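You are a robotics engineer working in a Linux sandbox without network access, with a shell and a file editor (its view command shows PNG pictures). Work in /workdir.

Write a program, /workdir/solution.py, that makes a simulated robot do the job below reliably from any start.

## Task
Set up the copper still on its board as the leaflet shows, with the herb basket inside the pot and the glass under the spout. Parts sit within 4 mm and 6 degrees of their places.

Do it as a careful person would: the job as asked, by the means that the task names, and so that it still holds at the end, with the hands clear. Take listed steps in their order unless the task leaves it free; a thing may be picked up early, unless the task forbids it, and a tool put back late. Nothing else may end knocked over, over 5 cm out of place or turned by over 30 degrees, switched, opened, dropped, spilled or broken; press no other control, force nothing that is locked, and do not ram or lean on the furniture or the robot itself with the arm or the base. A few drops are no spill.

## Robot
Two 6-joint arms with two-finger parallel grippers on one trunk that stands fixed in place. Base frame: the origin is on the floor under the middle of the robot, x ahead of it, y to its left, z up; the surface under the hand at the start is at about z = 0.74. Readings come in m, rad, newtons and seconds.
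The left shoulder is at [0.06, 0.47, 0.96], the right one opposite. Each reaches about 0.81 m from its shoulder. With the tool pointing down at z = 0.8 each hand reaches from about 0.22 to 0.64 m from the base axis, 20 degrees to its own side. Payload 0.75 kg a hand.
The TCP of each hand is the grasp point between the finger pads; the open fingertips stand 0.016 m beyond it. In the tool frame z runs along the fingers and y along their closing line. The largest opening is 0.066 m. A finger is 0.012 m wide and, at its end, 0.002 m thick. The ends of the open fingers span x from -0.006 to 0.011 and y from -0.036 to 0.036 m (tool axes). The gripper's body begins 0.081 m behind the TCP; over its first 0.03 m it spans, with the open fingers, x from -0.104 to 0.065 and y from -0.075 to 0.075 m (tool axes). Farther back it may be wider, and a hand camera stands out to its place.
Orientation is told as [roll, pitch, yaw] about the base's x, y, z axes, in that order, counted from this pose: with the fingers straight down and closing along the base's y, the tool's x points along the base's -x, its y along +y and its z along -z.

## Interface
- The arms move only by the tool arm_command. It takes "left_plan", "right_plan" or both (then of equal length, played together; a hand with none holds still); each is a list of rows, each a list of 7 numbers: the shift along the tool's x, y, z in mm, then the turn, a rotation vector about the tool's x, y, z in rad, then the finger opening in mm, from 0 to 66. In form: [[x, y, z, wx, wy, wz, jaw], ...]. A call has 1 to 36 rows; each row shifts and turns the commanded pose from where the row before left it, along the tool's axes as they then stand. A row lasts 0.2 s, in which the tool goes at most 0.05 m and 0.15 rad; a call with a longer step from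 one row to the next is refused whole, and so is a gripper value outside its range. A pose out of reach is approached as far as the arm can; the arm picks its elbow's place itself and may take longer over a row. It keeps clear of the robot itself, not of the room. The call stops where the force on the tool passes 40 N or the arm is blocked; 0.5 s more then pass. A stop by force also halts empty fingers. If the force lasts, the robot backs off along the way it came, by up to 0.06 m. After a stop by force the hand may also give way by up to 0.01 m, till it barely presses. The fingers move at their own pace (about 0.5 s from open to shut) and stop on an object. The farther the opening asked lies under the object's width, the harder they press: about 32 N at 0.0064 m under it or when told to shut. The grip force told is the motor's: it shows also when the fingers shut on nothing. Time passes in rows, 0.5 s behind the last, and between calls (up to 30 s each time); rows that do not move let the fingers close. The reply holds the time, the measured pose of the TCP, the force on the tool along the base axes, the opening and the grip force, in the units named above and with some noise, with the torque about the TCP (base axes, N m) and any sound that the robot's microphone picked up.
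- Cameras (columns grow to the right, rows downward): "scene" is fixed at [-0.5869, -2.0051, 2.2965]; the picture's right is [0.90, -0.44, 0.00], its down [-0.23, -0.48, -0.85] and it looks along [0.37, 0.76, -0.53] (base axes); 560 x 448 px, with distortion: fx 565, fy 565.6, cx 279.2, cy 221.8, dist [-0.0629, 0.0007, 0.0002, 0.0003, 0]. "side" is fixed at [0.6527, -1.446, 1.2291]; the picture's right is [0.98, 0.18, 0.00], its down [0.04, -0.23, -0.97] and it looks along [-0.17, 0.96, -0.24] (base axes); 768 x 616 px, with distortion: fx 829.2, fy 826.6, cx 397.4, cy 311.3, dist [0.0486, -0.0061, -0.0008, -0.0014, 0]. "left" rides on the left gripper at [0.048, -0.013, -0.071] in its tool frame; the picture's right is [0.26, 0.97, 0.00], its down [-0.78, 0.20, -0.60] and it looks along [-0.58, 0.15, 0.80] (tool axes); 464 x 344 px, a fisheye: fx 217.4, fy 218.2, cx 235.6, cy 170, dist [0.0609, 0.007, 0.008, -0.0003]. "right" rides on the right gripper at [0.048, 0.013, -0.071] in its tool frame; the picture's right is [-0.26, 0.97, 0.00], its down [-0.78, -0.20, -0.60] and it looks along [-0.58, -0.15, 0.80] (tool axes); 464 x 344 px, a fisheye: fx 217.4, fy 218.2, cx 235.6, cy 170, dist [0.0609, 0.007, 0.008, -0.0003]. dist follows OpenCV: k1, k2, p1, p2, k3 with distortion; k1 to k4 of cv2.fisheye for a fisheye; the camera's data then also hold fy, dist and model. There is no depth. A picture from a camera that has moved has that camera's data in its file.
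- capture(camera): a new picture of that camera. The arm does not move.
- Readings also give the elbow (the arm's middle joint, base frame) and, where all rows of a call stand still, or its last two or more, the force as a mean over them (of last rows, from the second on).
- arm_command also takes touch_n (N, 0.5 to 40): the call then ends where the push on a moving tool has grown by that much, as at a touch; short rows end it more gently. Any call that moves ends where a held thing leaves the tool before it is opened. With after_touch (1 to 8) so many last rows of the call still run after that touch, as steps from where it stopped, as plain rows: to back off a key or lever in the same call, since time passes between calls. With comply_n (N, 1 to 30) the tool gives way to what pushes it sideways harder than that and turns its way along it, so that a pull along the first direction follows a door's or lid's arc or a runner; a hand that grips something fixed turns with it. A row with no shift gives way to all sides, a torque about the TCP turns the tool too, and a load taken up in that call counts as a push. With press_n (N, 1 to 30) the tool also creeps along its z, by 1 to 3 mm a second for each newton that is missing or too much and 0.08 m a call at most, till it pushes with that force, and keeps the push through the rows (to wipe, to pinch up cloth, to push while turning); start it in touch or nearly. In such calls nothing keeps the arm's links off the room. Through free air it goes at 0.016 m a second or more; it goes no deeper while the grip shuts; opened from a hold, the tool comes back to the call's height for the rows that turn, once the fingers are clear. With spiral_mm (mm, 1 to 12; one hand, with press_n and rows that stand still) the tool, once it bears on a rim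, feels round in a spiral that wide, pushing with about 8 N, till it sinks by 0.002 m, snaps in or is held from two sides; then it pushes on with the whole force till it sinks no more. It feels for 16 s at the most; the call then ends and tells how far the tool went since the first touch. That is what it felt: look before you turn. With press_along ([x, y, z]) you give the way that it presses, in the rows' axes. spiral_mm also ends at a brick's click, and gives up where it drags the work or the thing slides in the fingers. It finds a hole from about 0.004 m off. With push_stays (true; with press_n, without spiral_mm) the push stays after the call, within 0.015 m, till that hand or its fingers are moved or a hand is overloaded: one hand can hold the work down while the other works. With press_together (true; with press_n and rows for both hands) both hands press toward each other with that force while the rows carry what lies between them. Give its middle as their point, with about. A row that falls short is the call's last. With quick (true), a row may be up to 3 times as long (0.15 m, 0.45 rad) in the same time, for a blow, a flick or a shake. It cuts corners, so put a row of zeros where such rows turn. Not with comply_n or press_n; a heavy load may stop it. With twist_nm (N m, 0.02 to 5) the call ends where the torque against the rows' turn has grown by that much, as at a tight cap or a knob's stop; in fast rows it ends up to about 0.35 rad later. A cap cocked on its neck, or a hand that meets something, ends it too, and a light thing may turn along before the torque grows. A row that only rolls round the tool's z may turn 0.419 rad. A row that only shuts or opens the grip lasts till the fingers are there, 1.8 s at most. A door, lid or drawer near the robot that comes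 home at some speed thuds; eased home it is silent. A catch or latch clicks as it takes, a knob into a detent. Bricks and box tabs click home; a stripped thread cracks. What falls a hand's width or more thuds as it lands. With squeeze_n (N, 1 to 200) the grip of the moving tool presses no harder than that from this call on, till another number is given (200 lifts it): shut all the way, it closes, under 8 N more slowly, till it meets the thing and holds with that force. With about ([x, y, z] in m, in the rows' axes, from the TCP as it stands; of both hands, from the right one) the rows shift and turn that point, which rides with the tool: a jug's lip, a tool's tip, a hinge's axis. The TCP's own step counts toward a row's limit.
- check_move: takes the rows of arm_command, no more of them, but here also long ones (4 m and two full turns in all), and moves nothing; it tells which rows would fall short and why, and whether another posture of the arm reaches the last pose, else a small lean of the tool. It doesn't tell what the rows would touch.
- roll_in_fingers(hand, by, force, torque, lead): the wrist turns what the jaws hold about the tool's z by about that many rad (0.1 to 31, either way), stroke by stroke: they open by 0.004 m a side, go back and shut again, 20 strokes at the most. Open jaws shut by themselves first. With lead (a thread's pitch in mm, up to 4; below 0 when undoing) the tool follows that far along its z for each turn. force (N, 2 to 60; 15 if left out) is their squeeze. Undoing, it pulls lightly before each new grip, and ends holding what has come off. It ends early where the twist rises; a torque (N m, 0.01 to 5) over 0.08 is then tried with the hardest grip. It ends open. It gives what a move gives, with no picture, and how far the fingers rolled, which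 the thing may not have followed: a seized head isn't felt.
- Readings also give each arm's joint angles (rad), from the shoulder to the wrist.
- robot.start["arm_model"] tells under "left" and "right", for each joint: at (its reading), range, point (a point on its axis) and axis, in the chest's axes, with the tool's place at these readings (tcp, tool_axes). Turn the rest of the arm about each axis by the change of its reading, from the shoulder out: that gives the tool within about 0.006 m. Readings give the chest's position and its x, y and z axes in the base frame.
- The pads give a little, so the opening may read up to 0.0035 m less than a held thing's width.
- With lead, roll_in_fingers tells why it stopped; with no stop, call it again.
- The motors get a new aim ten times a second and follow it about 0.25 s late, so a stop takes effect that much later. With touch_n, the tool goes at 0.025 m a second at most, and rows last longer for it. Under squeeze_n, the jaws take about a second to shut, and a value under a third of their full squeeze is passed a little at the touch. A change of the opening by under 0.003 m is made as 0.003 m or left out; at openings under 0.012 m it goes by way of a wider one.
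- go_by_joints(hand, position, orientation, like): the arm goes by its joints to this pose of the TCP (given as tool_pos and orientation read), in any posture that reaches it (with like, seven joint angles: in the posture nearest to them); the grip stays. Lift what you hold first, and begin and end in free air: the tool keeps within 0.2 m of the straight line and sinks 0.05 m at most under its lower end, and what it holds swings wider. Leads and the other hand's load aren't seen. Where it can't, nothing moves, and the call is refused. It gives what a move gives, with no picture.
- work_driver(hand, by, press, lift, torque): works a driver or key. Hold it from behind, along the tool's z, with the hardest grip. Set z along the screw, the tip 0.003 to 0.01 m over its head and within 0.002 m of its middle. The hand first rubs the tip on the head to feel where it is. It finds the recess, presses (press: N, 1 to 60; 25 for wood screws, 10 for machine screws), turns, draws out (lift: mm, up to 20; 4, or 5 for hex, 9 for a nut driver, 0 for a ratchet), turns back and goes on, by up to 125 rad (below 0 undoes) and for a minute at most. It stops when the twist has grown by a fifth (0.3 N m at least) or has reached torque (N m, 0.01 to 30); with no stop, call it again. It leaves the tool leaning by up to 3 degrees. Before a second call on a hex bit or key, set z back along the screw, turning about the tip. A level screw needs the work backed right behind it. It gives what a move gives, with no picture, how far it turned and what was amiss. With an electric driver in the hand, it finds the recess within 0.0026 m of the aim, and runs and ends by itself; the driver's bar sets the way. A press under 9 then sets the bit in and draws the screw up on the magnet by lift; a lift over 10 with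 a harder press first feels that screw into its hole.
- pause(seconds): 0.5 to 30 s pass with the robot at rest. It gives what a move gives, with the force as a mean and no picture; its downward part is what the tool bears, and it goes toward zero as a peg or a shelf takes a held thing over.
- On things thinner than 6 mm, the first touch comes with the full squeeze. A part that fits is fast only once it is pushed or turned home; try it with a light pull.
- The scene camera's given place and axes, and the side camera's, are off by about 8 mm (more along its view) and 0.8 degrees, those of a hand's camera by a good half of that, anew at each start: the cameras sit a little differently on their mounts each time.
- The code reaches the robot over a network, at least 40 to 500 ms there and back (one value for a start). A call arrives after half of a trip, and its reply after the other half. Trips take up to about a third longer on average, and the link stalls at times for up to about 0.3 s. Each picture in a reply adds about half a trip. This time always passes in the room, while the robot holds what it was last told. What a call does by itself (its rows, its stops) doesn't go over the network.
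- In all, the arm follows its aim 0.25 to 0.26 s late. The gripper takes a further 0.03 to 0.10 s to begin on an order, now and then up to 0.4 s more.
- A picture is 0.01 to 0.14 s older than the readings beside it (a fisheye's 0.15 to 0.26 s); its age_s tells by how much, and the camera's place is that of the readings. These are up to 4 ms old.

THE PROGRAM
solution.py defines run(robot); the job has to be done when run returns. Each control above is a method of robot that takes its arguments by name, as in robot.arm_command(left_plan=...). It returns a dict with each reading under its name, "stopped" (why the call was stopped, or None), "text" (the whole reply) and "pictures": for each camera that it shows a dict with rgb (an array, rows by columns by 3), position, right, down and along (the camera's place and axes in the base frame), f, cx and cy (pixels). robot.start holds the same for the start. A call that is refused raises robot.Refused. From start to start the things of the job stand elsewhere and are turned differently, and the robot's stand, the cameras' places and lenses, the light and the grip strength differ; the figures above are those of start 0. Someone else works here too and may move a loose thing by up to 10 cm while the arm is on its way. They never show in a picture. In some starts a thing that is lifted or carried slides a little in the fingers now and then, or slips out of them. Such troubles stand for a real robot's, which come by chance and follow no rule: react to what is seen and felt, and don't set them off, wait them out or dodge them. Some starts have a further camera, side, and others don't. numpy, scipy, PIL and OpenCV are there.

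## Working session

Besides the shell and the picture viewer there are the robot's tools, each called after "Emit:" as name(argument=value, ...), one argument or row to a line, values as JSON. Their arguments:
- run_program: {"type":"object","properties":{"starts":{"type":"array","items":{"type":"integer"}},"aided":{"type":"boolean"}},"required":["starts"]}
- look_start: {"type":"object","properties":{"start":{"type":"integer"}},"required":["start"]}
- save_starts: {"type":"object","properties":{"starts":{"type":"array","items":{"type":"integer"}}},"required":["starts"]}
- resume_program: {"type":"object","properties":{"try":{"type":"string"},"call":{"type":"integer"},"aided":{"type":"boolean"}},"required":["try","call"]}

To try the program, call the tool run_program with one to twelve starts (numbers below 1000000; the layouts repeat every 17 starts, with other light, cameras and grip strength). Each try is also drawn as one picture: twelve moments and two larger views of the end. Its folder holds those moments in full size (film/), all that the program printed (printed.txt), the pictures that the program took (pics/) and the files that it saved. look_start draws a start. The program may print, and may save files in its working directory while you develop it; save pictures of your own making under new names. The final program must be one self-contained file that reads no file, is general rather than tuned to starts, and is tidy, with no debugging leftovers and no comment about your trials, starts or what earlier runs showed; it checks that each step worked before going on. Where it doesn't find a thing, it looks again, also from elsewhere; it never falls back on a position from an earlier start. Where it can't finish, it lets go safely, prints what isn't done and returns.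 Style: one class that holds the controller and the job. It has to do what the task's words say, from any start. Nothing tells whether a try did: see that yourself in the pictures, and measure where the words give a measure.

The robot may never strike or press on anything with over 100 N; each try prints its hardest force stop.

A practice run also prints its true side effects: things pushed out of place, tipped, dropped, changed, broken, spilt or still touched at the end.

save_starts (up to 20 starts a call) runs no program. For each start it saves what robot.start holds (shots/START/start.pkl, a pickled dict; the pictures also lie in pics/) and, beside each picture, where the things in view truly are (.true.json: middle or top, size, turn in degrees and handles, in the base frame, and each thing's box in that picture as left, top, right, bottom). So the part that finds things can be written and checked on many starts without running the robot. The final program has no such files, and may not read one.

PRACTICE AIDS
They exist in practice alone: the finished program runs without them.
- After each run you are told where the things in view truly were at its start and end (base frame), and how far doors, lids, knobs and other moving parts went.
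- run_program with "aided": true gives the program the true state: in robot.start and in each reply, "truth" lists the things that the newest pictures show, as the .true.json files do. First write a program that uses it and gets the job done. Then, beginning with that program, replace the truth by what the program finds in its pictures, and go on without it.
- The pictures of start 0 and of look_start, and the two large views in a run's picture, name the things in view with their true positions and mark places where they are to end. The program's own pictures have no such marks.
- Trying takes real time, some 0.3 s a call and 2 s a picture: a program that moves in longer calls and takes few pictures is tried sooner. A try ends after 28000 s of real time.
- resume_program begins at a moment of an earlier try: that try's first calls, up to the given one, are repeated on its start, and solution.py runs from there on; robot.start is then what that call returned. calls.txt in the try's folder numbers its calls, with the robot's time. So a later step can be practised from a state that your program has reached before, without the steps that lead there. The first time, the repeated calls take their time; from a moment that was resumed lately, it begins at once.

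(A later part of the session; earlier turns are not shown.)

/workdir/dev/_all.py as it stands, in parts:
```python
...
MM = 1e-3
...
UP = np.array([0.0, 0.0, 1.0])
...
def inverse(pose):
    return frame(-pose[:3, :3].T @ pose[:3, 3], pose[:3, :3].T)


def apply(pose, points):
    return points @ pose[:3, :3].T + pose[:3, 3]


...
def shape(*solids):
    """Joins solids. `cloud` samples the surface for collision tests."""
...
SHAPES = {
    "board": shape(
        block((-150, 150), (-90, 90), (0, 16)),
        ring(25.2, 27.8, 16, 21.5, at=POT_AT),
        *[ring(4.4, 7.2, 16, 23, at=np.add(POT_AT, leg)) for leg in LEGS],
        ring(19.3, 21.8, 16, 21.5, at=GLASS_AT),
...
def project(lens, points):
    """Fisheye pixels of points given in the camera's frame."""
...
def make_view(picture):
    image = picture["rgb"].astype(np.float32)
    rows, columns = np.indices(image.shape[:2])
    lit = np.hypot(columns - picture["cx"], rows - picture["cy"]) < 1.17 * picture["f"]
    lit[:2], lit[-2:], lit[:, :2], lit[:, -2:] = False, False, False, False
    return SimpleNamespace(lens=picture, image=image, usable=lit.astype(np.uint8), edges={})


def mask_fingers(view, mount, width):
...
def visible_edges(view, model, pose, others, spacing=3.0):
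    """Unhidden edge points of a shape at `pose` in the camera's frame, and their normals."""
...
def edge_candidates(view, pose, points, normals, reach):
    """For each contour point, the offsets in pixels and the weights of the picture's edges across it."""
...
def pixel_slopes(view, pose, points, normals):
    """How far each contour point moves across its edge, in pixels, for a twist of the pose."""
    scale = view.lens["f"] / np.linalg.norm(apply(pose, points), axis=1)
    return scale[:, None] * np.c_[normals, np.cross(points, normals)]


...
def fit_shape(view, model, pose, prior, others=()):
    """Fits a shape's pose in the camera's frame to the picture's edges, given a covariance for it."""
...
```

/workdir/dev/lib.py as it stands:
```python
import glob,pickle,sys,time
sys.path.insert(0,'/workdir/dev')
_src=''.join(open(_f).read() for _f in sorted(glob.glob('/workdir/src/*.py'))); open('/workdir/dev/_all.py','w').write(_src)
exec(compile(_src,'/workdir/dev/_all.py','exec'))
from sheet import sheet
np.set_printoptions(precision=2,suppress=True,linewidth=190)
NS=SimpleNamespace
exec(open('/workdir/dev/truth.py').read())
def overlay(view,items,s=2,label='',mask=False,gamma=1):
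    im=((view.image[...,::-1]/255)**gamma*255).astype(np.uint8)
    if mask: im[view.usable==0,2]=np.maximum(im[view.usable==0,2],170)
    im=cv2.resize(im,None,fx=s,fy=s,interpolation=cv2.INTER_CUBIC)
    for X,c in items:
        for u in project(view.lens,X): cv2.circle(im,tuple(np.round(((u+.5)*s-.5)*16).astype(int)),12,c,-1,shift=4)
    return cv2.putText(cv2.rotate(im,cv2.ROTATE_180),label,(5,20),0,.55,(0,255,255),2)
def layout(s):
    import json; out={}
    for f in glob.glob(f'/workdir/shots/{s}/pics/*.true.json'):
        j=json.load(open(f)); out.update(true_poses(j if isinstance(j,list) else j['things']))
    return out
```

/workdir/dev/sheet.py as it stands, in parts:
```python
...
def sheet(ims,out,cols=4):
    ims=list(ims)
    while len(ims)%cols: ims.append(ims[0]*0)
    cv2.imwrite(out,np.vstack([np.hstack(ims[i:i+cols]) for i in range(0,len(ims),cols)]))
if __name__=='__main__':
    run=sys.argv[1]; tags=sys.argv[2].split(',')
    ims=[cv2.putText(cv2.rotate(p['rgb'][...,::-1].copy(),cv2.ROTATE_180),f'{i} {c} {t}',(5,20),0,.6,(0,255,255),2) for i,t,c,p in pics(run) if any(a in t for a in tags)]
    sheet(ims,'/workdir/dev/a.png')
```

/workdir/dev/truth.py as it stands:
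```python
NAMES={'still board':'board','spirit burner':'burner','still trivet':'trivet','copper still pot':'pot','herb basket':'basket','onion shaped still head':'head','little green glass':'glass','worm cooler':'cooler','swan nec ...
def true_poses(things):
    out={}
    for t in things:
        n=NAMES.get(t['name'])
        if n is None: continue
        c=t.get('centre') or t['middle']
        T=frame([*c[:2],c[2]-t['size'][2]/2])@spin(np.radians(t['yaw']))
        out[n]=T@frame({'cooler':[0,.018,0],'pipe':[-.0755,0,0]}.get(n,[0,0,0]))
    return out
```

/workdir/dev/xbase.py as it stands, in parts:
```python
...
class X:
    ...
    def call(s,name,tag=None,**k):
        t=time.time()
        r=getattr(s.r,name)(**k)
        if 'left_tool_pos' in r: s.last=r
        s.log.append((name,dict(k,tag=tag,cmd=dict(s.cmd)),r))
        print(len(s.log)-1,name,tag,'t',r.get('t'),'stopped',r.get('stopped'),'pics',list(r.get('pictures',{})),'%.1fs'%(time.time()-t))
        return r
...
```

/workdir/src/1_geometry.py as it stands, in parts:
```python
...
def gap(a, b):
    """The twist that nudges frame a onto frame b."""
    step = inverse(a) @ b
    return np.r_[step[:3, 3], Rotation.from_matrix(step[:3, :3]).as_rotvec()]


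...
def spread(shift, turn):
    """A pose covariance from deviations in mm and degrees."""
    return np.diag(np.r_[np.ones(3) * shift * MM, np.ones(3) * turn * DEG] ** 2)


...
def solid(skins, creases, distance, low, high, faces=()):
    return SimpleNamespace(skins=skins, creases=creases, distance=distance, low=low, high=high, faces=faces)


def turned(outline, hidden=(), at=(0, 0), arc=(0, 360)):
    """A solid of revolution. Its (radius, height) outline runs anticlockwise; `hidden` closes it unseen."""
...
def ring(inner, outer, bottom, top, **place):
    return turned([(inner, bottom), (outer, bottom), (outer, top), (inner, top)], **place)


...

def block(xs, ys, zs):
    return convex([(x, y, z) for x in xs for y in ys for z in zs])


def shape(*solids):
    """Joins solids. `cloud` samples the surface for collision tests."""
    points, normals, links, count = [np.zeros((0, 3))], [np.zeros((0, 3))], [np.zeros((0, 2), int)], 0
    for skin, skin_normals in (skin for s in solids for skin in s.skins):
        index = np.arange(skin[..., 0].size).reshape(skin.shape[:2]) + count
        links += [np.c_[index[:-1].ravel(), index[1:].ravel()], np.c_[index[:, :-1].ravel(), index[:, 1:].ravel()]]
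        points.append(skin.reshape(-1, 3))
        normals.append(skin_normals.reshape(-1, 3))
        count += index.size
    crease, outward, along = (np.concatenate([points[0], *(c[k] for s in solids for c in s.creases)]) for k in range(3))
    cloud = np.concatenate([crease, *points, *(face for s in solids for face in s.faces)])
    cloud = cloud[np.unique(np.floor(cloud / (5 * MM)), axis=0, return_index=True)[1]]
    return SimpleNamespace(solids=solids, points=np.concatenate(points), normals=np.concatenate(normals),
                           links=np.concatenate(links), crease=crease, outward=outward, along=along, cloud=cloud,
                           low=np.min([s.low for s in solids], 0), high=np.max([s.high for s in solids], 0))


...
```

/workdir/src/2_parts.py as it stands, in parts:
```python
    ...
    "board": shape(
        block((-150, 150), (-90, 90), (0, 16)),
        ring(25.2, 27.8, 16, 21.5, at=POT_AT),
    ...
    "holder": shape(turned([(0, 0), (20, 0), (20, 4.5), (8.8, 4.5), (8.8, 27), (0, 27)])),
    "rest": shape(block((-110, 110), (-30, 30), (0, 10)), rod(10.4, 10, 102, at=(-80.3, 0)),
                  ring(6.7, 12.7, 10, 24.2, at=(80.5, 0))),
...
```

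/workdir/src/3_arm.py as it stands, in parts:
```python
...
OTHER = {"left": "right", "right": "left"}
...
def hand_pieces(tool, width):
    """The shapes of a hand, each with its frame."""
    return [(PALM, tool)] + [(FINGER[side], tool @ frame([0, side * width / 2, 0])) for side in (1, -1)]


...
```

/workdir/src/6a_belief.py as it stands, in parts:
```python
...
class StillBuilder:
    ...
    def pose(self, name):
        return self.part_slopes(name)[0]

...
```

```bash
cd /workdir; cat dev/sheet.py; cat > dev/v.py <<'EOF'
from lib import *
# python v.py RUN call[:crop] ...   overlays of the filter's poses
def load(run,c):
    d=pickle.load(open(f'/workdir/runs/{run}/v/{c}.pkl','rb')); L=d['lens']; L['rgb']=cv2.imdecode(L['rgb'],1)
    v=make_view(L); v.camera=d['camera']; v.d=d; return v
def draw(v,s=2,names=None,dots=True,label=''):
    d=v.d; back=inverse(v.camera); items=[]
    if dots:
      for n,P in d['poses'].items():
        if names and n not in names: continue
        others=[(SHAPES[m],back@Q,.0003) for m,Q in d['poses'].items() if m!=n]
        p,_=visible_edges(v,SHAPES[n],back@P,others,4.0)
        items.append((apply(back@P,p),(0,255,0) if n!=d['active'] else (255,0,255)))
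    return overlay(v,items,s,label)
def crop(v,im,s,point,half):
    u=project(v.lens,apply(inverse(v.camera),np.array(point))); H,W=im.shape[:2]
    x,y=int(W-u[0]*s),int(H-u[1]*s); x=np.clip(x,half,W-half); y=np.clip(y,half,H-half)
    return im[y-half:y+half,x-half:x+half].copy()
if __name__=='__main__':
    run=sys.argv[1]; ims=[]
    for a in sys.argv[2:]:
        a=a.split(':'); v=load(run,a[0].rstrip('n')); dots=not a[0].endswith('n')
        if len(a)==1: ims.append(draw(v,1.5,dots=dots,label=a[0]))
        else:
            s=float(a[3]) if len(a)>3 else 3; P=v.d['poses'][a[1]]
            im=crop(v,draw(v,s,dots=dots),s,apply(P,UP*float(a[2])*MM),250); ims.append(cv2.putText(im,a[0],(5,20),0,.55,(0,255,255),2))
    cols=3 if ims[0].shape[1]<600 else 2
    while len(ims)%cols and len(ims)>cols: ims.append(0*ims[0])
    cv2.imwrite('/workdir/dev/a.png',np.concatenate([np.concatenate(ims[i:i+cols],1) for i in range(0,len(ims),cols)]))
EOF
export OMP_NUM_THREADS=1; cd dev; python v.py 011_start1 219n:pot:0:4 224n:pot:0:5 238n:pot:0:5 219:pot:0:4 224:pot:0:5 238:pot:0:5
```

```text
import pickle,sys,cv2,numpy as np
def pics(run):
    log=pickle.load(open(f'/workdir/runs/{run}/log.pkl','rb'))
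    return [(i,k['tag'],c,p) for i,(n,k,r) in enumerate(log) if n=='capture' for c,p in r['pictures'].items()]
def sheet(ims,out,cols=4):
    ims=list(ims)
    while len(ims)%cols: ims.append(ims[0]*0)
    cv2.imwrite(out,np.vstack([np.hstack(ims[i:i+cols]) for i in range(0,len(ims),cols)]))
if __name__=='__main__':
    run=sys.argv[1]; tags=sys.argv[2].split(',')
    ims=[cv2.putText(cv2.rotate(p['rgb'][...,::-1].copy(),cv2.ROTATE_180),f'{i} {c} {t}',(5,20),0,.6,(0,255,255),2) for i,t,c,p in pics(run) if any(a in t for a in tags)]
    sheet(ims,'/workdir/dev/a.png')
```

View /workdir/dev/a.png

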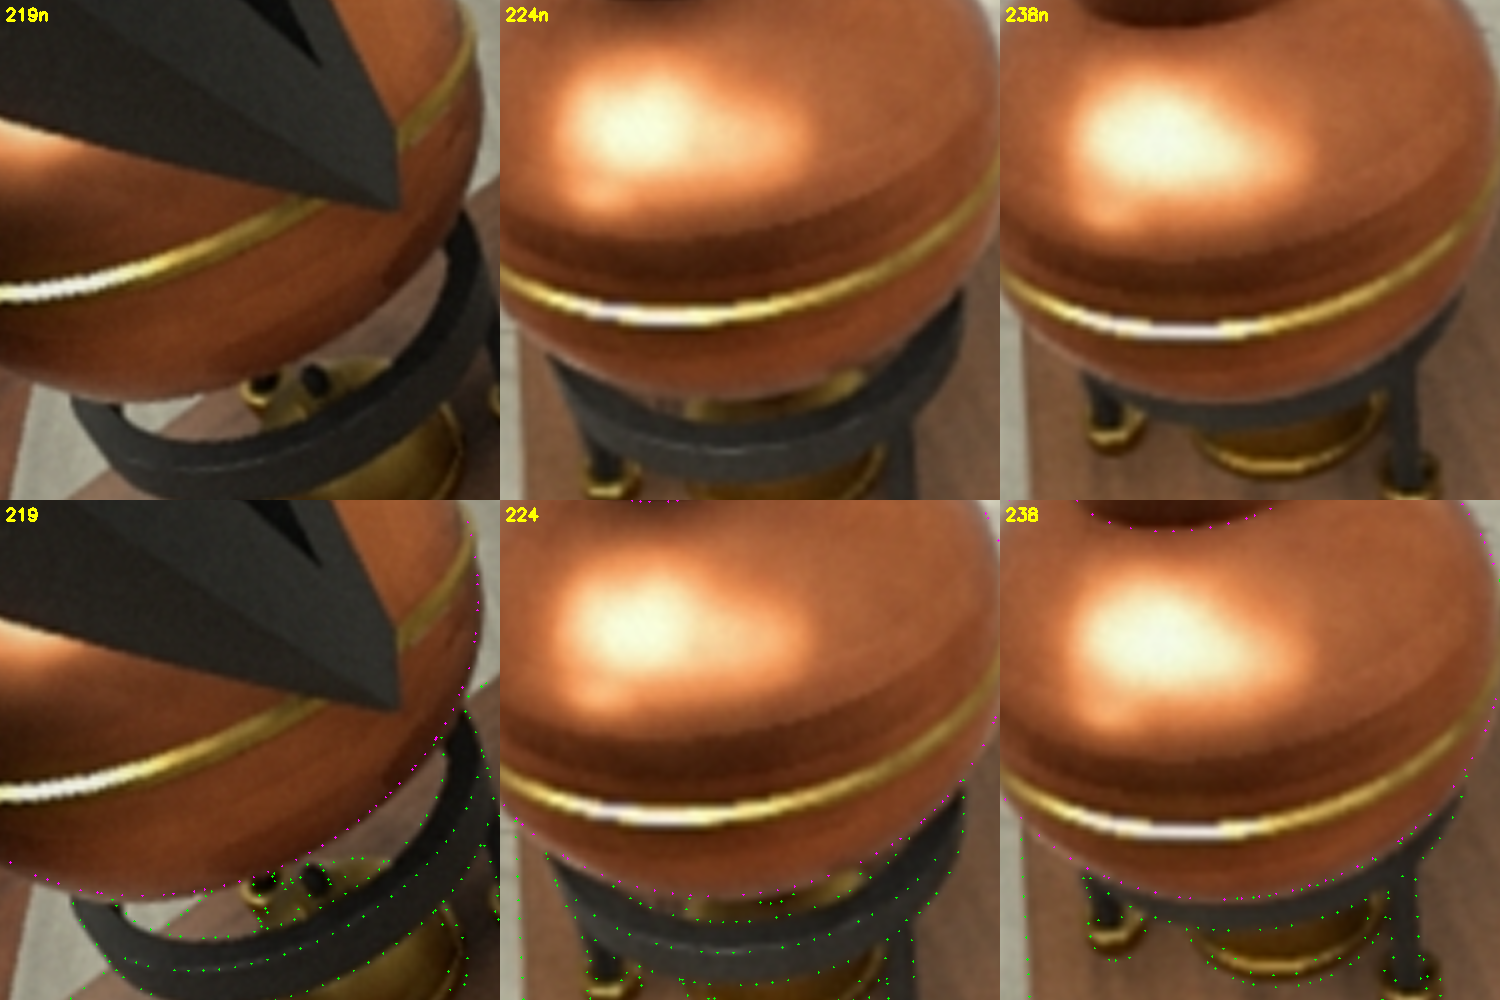

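```bash
cd /workdir; sed -n 1,60p runs/011_start1/log.txt | cut -c1-200; cat dev/ba2.py | head -70
```

```text
2 t2 SURVEY
3 t6    drive l 1 err (1.0 0.8 2.5) 0.3deg F(5.4 1.1 7.4)
46 t105 ===== burner wall 137
46 t105 PICK left burner tilt 30 at (0.0 0.0 20.0) from (32.3 14.3 74.0) q (0.7 0.8 1.3 0.3 1.4 -2.7)
49 t134  look l boar93 triv87 burn?24 lean 0.0 | true z740 tilt 0 d(-60.5 -38.3 -0.0)
50 t134  look l triv86 burn?23 lean 0.0 | true z740 tilt 0 d(-60.5 -38.3 -0.0)
50 t134   FAIL in pick Lost('burner')
50 t134 FIND_AGAIN burner
52 t138  look l boar87 triv90 cool97
52 t138   watch az -156 dip 58 d 0.30
54 t143  look l boar87 triv88 pot88 head92 rest80 pipe76 cool85
54 t143   watch az -66 dip 58 d 0.30
56 t145  look l boar87 triv90 pot86 head88 rest81 pipe72 cool83
56 t145   watch az -66 dip 58 d 0.30
56 t145 PICK left burner tilt 30 at (0.0 0.0 20.0) from (36.6 17.1 74.0) q (0.9 0.7 1.6 -0.5 1.1 2.3)
58 t155  look l pot73 triv83 burn84 bask72 lean 0.0 | true z740 tilt 0 d(-18.6 -10.0 -0.0)
60 t157  look l pot78 triv85 burn81 bask73 lean 0.0 | true z740 tilt 0 d(-18.6 -10.0 -0.0)
62 t159  look l pot74 triv76 burn72 bask68 lean 0.1 | true z740 tilt 0 d(-18.6 -10.1 -0.0)
63 t161   jaw l 0 -> 46.9 F 32.4
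65 t163  look l pot70 triv79 burn74 bask74 | grip (0.2 0.0 20.2) w46.9 lean 0.6 | true z759 tilt 1 d(-18.1 -10.0 -0.8)
65 t163 INSERT left burner
68 t173  look l boar68 burn67 rest86 pipe84 | grip (0.3 0.1 20.2) w46.9 | seat (0.3 1.0 21.3) lean 0.8 | true z779 tilt 1 d(-20.8 -11.9 -1.6)
70 t180  look r boar59 burn82 pot82 triv86 | grip (0.2 0.1 20.2) w46.9 | seat (0.5 -0.7 22.8) lean 0.8 | true z780 tilt 1 d(-20.7 -11.7 -1.0)
70 t180   watch az 129 dip 19 d 0.17
73 t183  look l boar65 burn64 rest86 hold88 | grip (0.2 0.2 20.2) w46.5 | seat (-0.4 0.0 14.3) lean 0.1 | true z772 tilt 1 d(-20.5 -12.0 -1.5)
75 t187  look r boar71 burn68 pot68 | grip (0.2 0.1 20.3) w46.5 | seat (-0.1 -0.1 14.7) lean 0.0 | true z772 tilt 1 d(-20.1 -12.2 -1.1)
75 t187   watch az 87 dip 18 d 0.17
78 t190  look l boar64 burn71 rest90 pipe88 hold89 | grip (0.2 0.2 20.2) w46.5 | seat (0.0 0.7 8.8) lean 0.1 | true z767 tilt 1 d(-21.0 -11.4 -2.0)
79 t190  look r boar72 burn63 pot71 | grip (0.2 0.1 20.2) w46.5 | seat (0.2 0.6 8.8) lean 0.1 | true z767 tilt 1 d(-20.9 -11.4 -2.0)
84 t197  look l boar62 burn71 rest91 pipe85 hold93 | grip (0.2 0.2 20.2) w46.5 | seat (0.2 -0.1 9.3) lean 0.2 | true z767 tilt 1 d(-20.8 -12.1 -1.4)
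85 t197  look r boar70 burn66 pot68 | grip (0.2 0.2 20.2) w46.5 | seat (0.2 -0.1 9.3) lean 0.2 | true z767 tilt 1 d(-20.8 -12.1 -1.5)
85 t197 LOWER left burner
87 t200  look l boar63 burn76 rest92 pipe83 hold90 | grip (0.5 1.0 19.7) w46.5 | seat (-0.6 -0.1 2.3) lean 0.4 | true z760 tilt 1 d(-21.6 -11.1 -1.5)
88 t200  look r boar73 burn57 pot69 | grip (0.2 0.2 20.3) w46.5 | seat (0.0 -0.7 1.7) lean 0.3 | true z760 tilt 1 d(-21.0 -11.7 -2.1)
88 t200 LET_GO left burner
89 t202   jaw l 60 -> 60.5 F 0.1
90 t202  look l boar64 burn75 rest91 pipe83 hold87 | seat (-0.5 -0.2 0.8) lean 1.0 | true z758 tilt 0 d(-21.2 -11.4 -1.0)
92 t205  look l boar73 burn80 rest90 pipe81 hold87 | seat (-0.3 -0.3 0.9) lean 1.1 | true z758 tilt 0 d(-21.2 -11.5 -0.9)
93 t205  look r boar72 burn?46 pot77 triv89 | seat (-0.3 -0.3 0.9) lean 1.1 | true z758 tilt 0 d(-21.2 -11.5 -0.9)
93 t205 ===== trivet wall 276
93 t205 PICK left trivet tilt 30 at (-17.6 -42.5 60.5) from (32.9 26.1 74.0) q (0.3 0.5 1.9 0.7 0.9 -2.1)
95 t220    drive l 2 err (1.3 -0.9 2.0) 0.2deg F(9.9 -2.3 -1.2)
96 t220  look l pot81 triv76 boar88 lean 0.0 | true z740 tilt 0 d(-17.1 -9.9 -0.0)
98 t222  look l pot80 triv71 boar88 lean 0.1 | true z740 tilt 0 d(-17.1 -9.9 -0.0)
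102 t227  look l triv70 pot69 boar87 lean 0.1 | true z740 tilt 0 d(-17.2 -9.9 -0.0)
103 t229   jaw l 0 -> 8.0 F 32.8
105 t231  look l triv67 pot79 boar91 | grip (-16.8 -42.7 61.0) w8.0 lean 0.4 | true z757 tilt 0 d(-17.3 -10.7 -0.5)
105 t231 INSERT left trivet
106 t238    drive l 2 err (-1.2 0.5 -2.7) 0.4deg F(-3.0 2.5 -4.1)
107 t238  look l boar75 triv75 glas92 hold88 | grip (-16.9 -42.6 61.0) w8.0 | seat (-2.0 1.3 21.7) yaw -0.1 lean 0.8 | true z779 tilt 1 d(-20.8 -10.9 -1.0)
109 t245  look r boar69 triv61 burn58 pot92 head73 | grip (-16.8 -42.8 61.2) w8.0 | seat (-1.4 -0.3 22.6) yaw -0.0 lean 0.3 | true z780 tilt 1 d(-20.4 -11.4 -1.1)
109 t245   watch az 116 dip 13 d 0.17
111 t247  look l boar76 triv73 glas93 hold86 | grip (-16.9 -42.8 61.2) w8.0 | seat (-1.5 -0.0 16.4) yaw 0.2 lean 0.4 | true z774 tilt 0 d(-20.5 -12.1 -1.4)
114 t259  look r boar86 triv83 rest92 pipe79 cool78 glas77 hold83 | grip (-17.0 -42.8 61.1) w8.0 | seat (-0.8 -1.2 18.2) yaw 0.2 lean 0.3 | true z775 tilt 0 d(-20.8 -12.3 -0.6)
114 t259   watch az 33 dip 46 d 0.26
115 t261    drive l 1 err (-0.1 -1.7 1.9) 0.6deg F(-4.0 5.6 -3.6)
118 t264  look l boar74 triv75 burn57 glas89 hold88 | grip (-16.9 -42.8 61.1) w8.0 | seat (0.7 0.3 11.1) yaw 0.1 lean 0.3 | true z768 tilt 1 d(-20.3 -11.8 -0.7)
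119 t264  look r boar87 triv80 rest90 pipe79 cool77 glas72 hold81 | grip (-16.9 -42.8 61.1) w8.0 | seat (0.7 0.1 11.1) yaw 0.1 lean 0.4 | true z768 tilt 1 d(-20.3 -12.0 -0.7)
124 t270  look l boar74 triv75 burn67 glas94 hold86 | grip (-17.0 -42.8 61.1) w8.0 | seat (-1.0 1.3 8.9) yaw 0.0 lean 0.4 | true z766 tilt 1 d(-21.0 -11.8 -0.9)
125 t270  look r boar88 triv78 rest93 pipe77 cool79 glas76 hold80 | grip (-16.9 -42.8 61.1) w8.0 | seat (-0.9 1.2 8.9) yaw 0.1 lean 0.4 | true z766 tilt 1 d(-21.0 -11.9 -0.9)
from ba import *
import ba
INIT=dict(board=dict(t=16,ax=-79,ay=18.4,bx=82,by=18.2,gx=82,gy=-55,deck=98,ri=25.5,ro=27.7,rh=21,sr=46,si=5.3,so=7.8,sh=23,gi=19.5,go=21.6,gh=21,ci=41.5,co=43.5,ch=116,gap=11,p6z=88),
 burner=dict(r=24,z5=35,rw=3),trivet=dict(ri=42,ro=50,z0=56,leg=3),pot=dict(rn=26,ri=24,top=104,br=1.),
 basket=dict(zf=41,zu=39,rk=7,r0=20,r1=21,rf=27,ri=19.5,top=64,k1=62,rk1=6),head=dict(top=102),glass=dict(top=55,r1=21.5,ri=20),
 cooler=dict(zs=12,zs1=11,zs2=9,zs3=7,y2=-67,y3=-74,r=40,zr=70,R=38.7,rr=1.6,ii=6.5,io=8.7,top=97,ix=0,iy=0,sr=3),
 pipe=dict(rc=14.8,L=161,top=136,z0=72,rw=6,rt=5,ci=12,z1=86,rc2=14,z2=90,r3=8.5,z3=101,r4=7,z4=114,wi=3.8,re=5),
 thermo=dict(r=17,z0=34,top=42,rs=2),holder=dict(r=20,z0=5,r1=8.7,top=27),rest=dict(t=12,r=10.2,x0=-80.4,si=6.5,so=10,sh=24,x1=80))
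ba.FIX.update(board=['ch'],pot=['top','br'],basket=['top','rf'],head=['top'],glass=['top'],cooler=['top','ix','iy','rr'],pipe=['top'],thermo=['top','r'],holder=['top'])
if __name__=='__main__':
    for n,d in INIT.items(): PAR[n].update(d)
    cams,_=pickle.load(open('dev/ba.pkl','rb')); res=pickle.load(open('dev/coarse.pkl','rb')); P=[]
    for run in ['005_start3','005_start12']: P+=load(run)[0]
    P=[p for p in P if not(p.run=='005_start3' and p.i in(8,16,44,68))]
    prep(P); OB=objects(P)
    for p in P: p.cam=cams[p.run,p.i]; p.prior=res[p.run,p.i]
    for reach,sig in [(4,2),(3,1.3),(3,1)]: joint(P,OB,reach,sig,False)
    for reach,sig in [(3,1.)]*4+[(3,.7)]*6: joint(P,OB,reach,sig)
    json.dump(PAR,open(PF,'w'),indent=0)
    pickle.dump(({(p.run,p.i):p.cam for p in P},OB),open('dev/ba2.pkl','wb'))
    for n in PAR: print(n,' '.join(f'{k}={v:.1f}' for k,v in PAR[n].items()))
```

```bash
cd /workdir/dev; export OMP_NUM_THREADS=1; python v.py 011_start1 70n 70 75n 75 
```

```text
(no output)
```

View /workdir/dev/a.png

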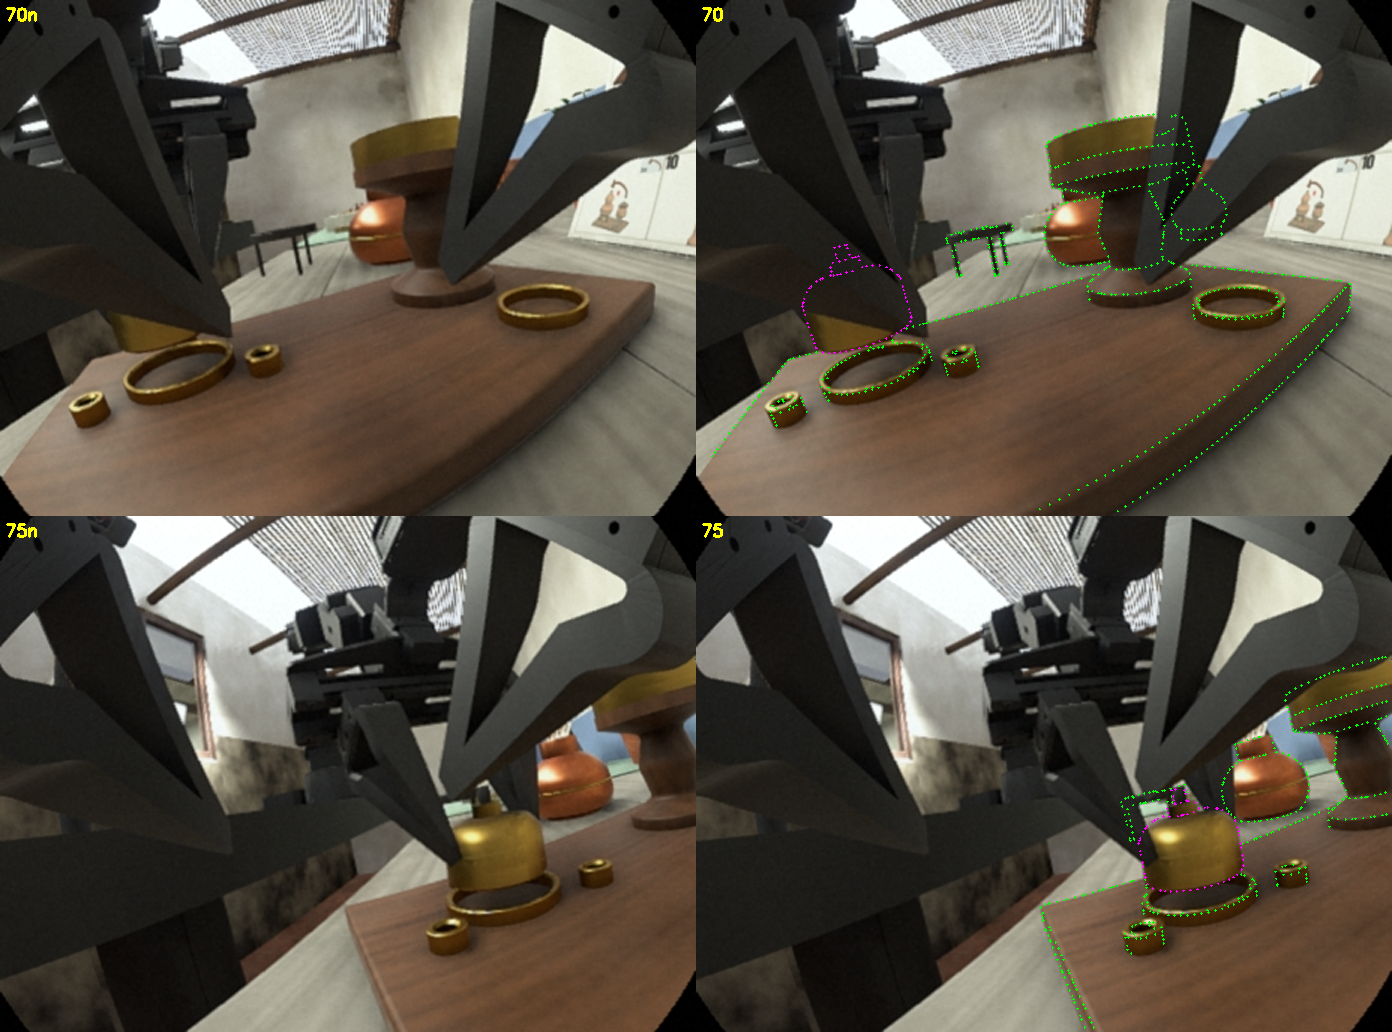

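```bash
cd /workdir; python - <<'EOF'
import re
s=open('src/1_geometry.py').read()
old=s[s.index('def block(xs, ys, zs):'):s.index('def shape(*solids):')]
new='''def slab(length, width, height, bevel):
    """A block with rounded edges."""
    half, radius = np.array([length, width, height]) * MM / 2, bevel * MM
    core, centre = half - radius, UP * half[2]
    around = np.linspace(0, 2 * np.pi, 24, endpoint=False)
    skins = []
    for axis in range(3):
        normals = np.roll(np.c_[0 * around, np.cos(around + 0.1), np.sin(around + 0.1)], axis, 1)[[*range(24), 0]]
        along = np.outer(np.linspace(-core[axis], core[axis], int(core[axis] / (1.2 * MM)) + 2), np.eye(3)[axis])
        skins.append((centre + along[:, None] + np.sign(normals) * core + radius * normals,
                      np.tile(normals, (len(along), 1, 1))))

    def distance(points):
        beyond = np.abs(points - centre) - core
        return np.linalg.norm(np.maximum(beyond, 0), axis=1) + np.minimum(beyond.max(1), 0) - radius

    top = np.mgrid[-half[0]:half[0]:6 * MM, -half[1]:half[1]:6 * MM, 2 * half[2]:1:1].reshape(3, -1).T
    return solid(skins, [], distance, centre - half, centre + half, [top])


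'''
s=s.replace(old,new)
open('src/1_geometry.py','w').write(s)
s=open('src/2_parts.py').read()
s=s.replace("block((-150, 150), (-90, 90), (0, 16)),","slab(300, 180, 18, 3),").replace("block((-110, 110), (-30, 30), (0, 10))","slab(220, 60, 12, 2)")
open('src/2_parts.py','w').write(s)
EOF
cat > dev/fm.py <<'EOF'
# refit of the part models: python fm.py PART RUN...
from v import *
import glob,os
def contour_ix(model,eye):
    facing=((model.points-eye)*model.normals).sum(1)
    i,j=model.links[facing[model.links[:,0]]*facing[model.links[:,1]]<0].T
    t=(facing[i]/(facing[i]-facing[j]))[:,None]
    return i,j,t
def same_points(m,ix): i,j,t=ix; return np.r_[m.points[i]+t*(m.points[j]-m.points[i]),m.crease]
def refit(name,make,par,fix,runs,maxviews=70,iters=4,far=.33,prior=1.5,only=None):
    V=[]
    for run in runs:
        last={}
        for f in sorted(glob.glob(f'/workdir/runs/{run}/v/*.pkl'),key=lambda f:int(os.path.basename(f)[:-4])):
            d=pickle.load(open(f,'rb')); ft=d['fits'].get(name)
            if not ft or ft[0]<.5 or ft[1]<50: continue
            if only and not only(d): continue
            if np.linalg.norm(ft[3][:3,3])>far: continue
            h=d['hand']
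            if h in last and np.linalg.norm(gap(last[h],ft[3])*[1,1,1,.2,.2,.2])<.02: continue
            last[h]=ft[3]; V.append((run,os.path.basename(f)[:-4]))
    V=[V[i] for i in np.random.default_rng(0).permutation(len(V))[:maxviews]]; views=[]
    for run,c in V:
        v=load(run,c); d=v.d; mask_fingers(v,d['mount'],d['width'][d['hand']]); back=inverse(v.camera); o=OTHER[d['hand']]
        v.others=[(SHAPES[m],back@Q,.0003) for m,Q in d['poses'].items() if m!=name]+[(m,back@p,.002) for m,p in hand_pieces(d['tools'][o],d['width'][o])]
        v.pose=v.pose0=d['fits'][name][3]; v.tag=run+':'+c; views.append(v)
    keys=[k for k in par if k not in fix]; p0=dict(par); print(name,len(views),'views')
    for it in range(iters):
        M=make(NS(**par)); Ms=[]
        for k in keys:
            for e in (.02,-.02,.002,-.002):
                m=make(NS(**{**par,k:par[k]+e}))
                if len(m.points)==len(M.points) and len(m.crease)==len(M.crease): break
            Ms.append((m,e))
        H=np.eye(len(keys))/prior**2; g=np.array([p0[k]-par[k] for k in keys])/prior**2; sup=[]
        for v in views:
            f=fit_shape(v,M,v.pose,spread(.7,.4),v.others)
            if not f: continue
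            v.pose=f.pose; sup.append(f.support); eye=inverse(v.pose)[:3,3]
            pts,nrm=visible_edges(v,M,v.pose,v.others); allp=same_points(M,contour_ix(M,eye)); sel=cKDTree(allp).query(pts)[1]; ix=contour_ix(M,eye)
            off,w=edge_candidates(v,v.pose,pts,nrm,3); width=1.0 if it<iters-2 else .7
            m=w*np.exp(-.5*(off/width)**2); trust=m.sum(1)/(m.sum(1)+.15); target=(m*off).sum(1)/(m.sum(1)+1e-9)
            A=np.c_[pixel_slopes(v,v.pose,pts,nrm),np.ones(len(pts))]; sc=v.lens['f']/np.linalg.norm(apply(v.pose,pts),axis=1)
            Bm=np.transpose([sc*((same_points(mm,ix)[sel]-pts)*nrm).sum(1)/e for mm,e in Ms])
            W=trust/1.2**2; AA=(A.T*W)@A+block_diag(np.linalg.inv(spread(1.5,.4)),60); AB=(A.T*W)@Bm; ra=(A.T*W)@target+np.r_[np.linalg.inv(spread(1.5,.4))@gap(v.pose,v.pose0),0]
            H+=(Bm.T*W)@Bm-AB.T@np.linalg.solve(AA,AB); g+=(Bm.T*W)@target-AB.T@np.linalg.solve(AA,ra)
        dx=np.linalg.solve(H,g)*1.3; sd=np.sqrt(np.diag(np.linalg.inv(H)))
        for k,x in zip(keys,dx): par[k]+=x
        print(it,'support %.3f'%np.mean(sup),'step %.2f'%np.abs(dx).max(),flush=True)
    print(' '.join(f'{k}={par[k]:.1f}({p0[k]:g})'+('?' if s>.5 else '') for k,s in zip(keys,sd)))
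    M=make(NS(**par)); ims=[]
    for v in sorted(views,key=lambda v:np.linalg.norm(v.pose[:3,3]))[:36:6]:
        p,_=visible_edges(v,M,v.pose,v.others,3.); X=apply(v.pose,p); u=project(v.lens,X); s=float(np.clip(440/np.ptp(u,axis=0).max(),1.5,6))
        im=overlay(v,[(X,(255,0,255))],s); Hh,Ww=im.shape[:2]; c=(u.max(0)+u.min(0))/2; x=int(np.clip(Ww-c[0]*s,250,Ww-250)); y=int(np.clip(Hh-c[1]*s,250,Hh-250))
        ims.append(cv2.putText(im[y-250:y+250,x-250:x+250].copy(),v.tag,(5,20),0,.55,(0,255,255),2))
    sheet(ims,f'/workdir/dev/m_{name}.png',3)
    return par
EOF
cat > dev/fb.py <<'EOF'
from fm import *
def board(p):
    legs=[(p.sr*np.cos(a),p.sr*np.sin(a)) for a in np.radians([90,210,330])]; A=(p.ax,p.ay); C=(p.cx,p.cy)
    return shape(slab(300,180,p.t,p.bev),ring(p.ri,p.ro,p.t,p.rh,at=A),*[ring(p.si,p.so,p.t,p.sh,at=np.add(A,l)) for l in legs],ring(p.gi,p.go,p.t,p.gh,at=(p.gx,p.gy)),
      turned([(0,p.t),(p.r0,p.t),(p.r0,p.z0),(p.r1,p.z1),(p.r2,40),(p.r3,p.z3),(p.r4,p.z4),(23,p.z4+1),(p.r5,p.z5),(p.r5,p.deck),(0,p.deck)],at=C),ring(p.ci,p.co,p.deck,p.ch,at=C,arc=(-79,259)))
par=dict(t=18,bev=3,ax=-78.6,ay=18.3,sr=46,ri=25.2,ro=27.8,rh=22.5,si=4.4,so=7.2,sh=24,gi=19.3,go=21.8,gh=22.5,gx=82.4,gy=-55.4,cx=82.4,cy=18,r0=33.3,z0=24.6,r1=17.3,z1=35,r2=16.8,r3=21.3,z3=57.6,r4=13.7,z4=82,r5=44.2,z5=90.2,deck=100,ci=41.3,co=43.5,ch=116)
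refit('board',board,par,['t','ch'],sys.argv[1:],iters=6,far=.42)
EOF
export OMP_NUM_THREADS=1 OPENBLAS_NUM_THREADS=1; cd dev; time python fb.py 011_start1 011_start13
```

```text
board 70 views
0 support 0.756 step 1.06
1 support 0.797 step 0.40
2 support 0.803 step 0.22
3 support 0.805 step 0.27
4 support 0.806 step 0.28
5 support 0.811 step 0.08
bev=3.2(3) ax=-78.3(-78.6) ay=18.2(18.3) sr=46.0(46) ri=25.5(25.2) ro=27.7(27.8) rh=23.8(22.5) si=4.4(4.4) so=7.7(7.2) sh=25.8(24) gi=20.5(19.3) go=20.5(21.8) gh=23.4(22.5) gx=80.9(82.4) gy=-55.2(-55.4) cx=81.8(82.4) cy=18.0(18) r0=33.7(33.3) z0=25.9(24.6) r1=16.6(17.3) z1=36.1(35) r2=16.5(16.8) r3=21.3(21.3) z3=57.7(57.6) r4=14.8(13.7) z4=81.5(82) r5=44.3(44.2) z5=90.9(90.2) deck=100.2(100) ci=41.6(41.3) co=43.1(43.5)
real	0m16.899s
user	0m16.488s
sys	0m0.339s
```

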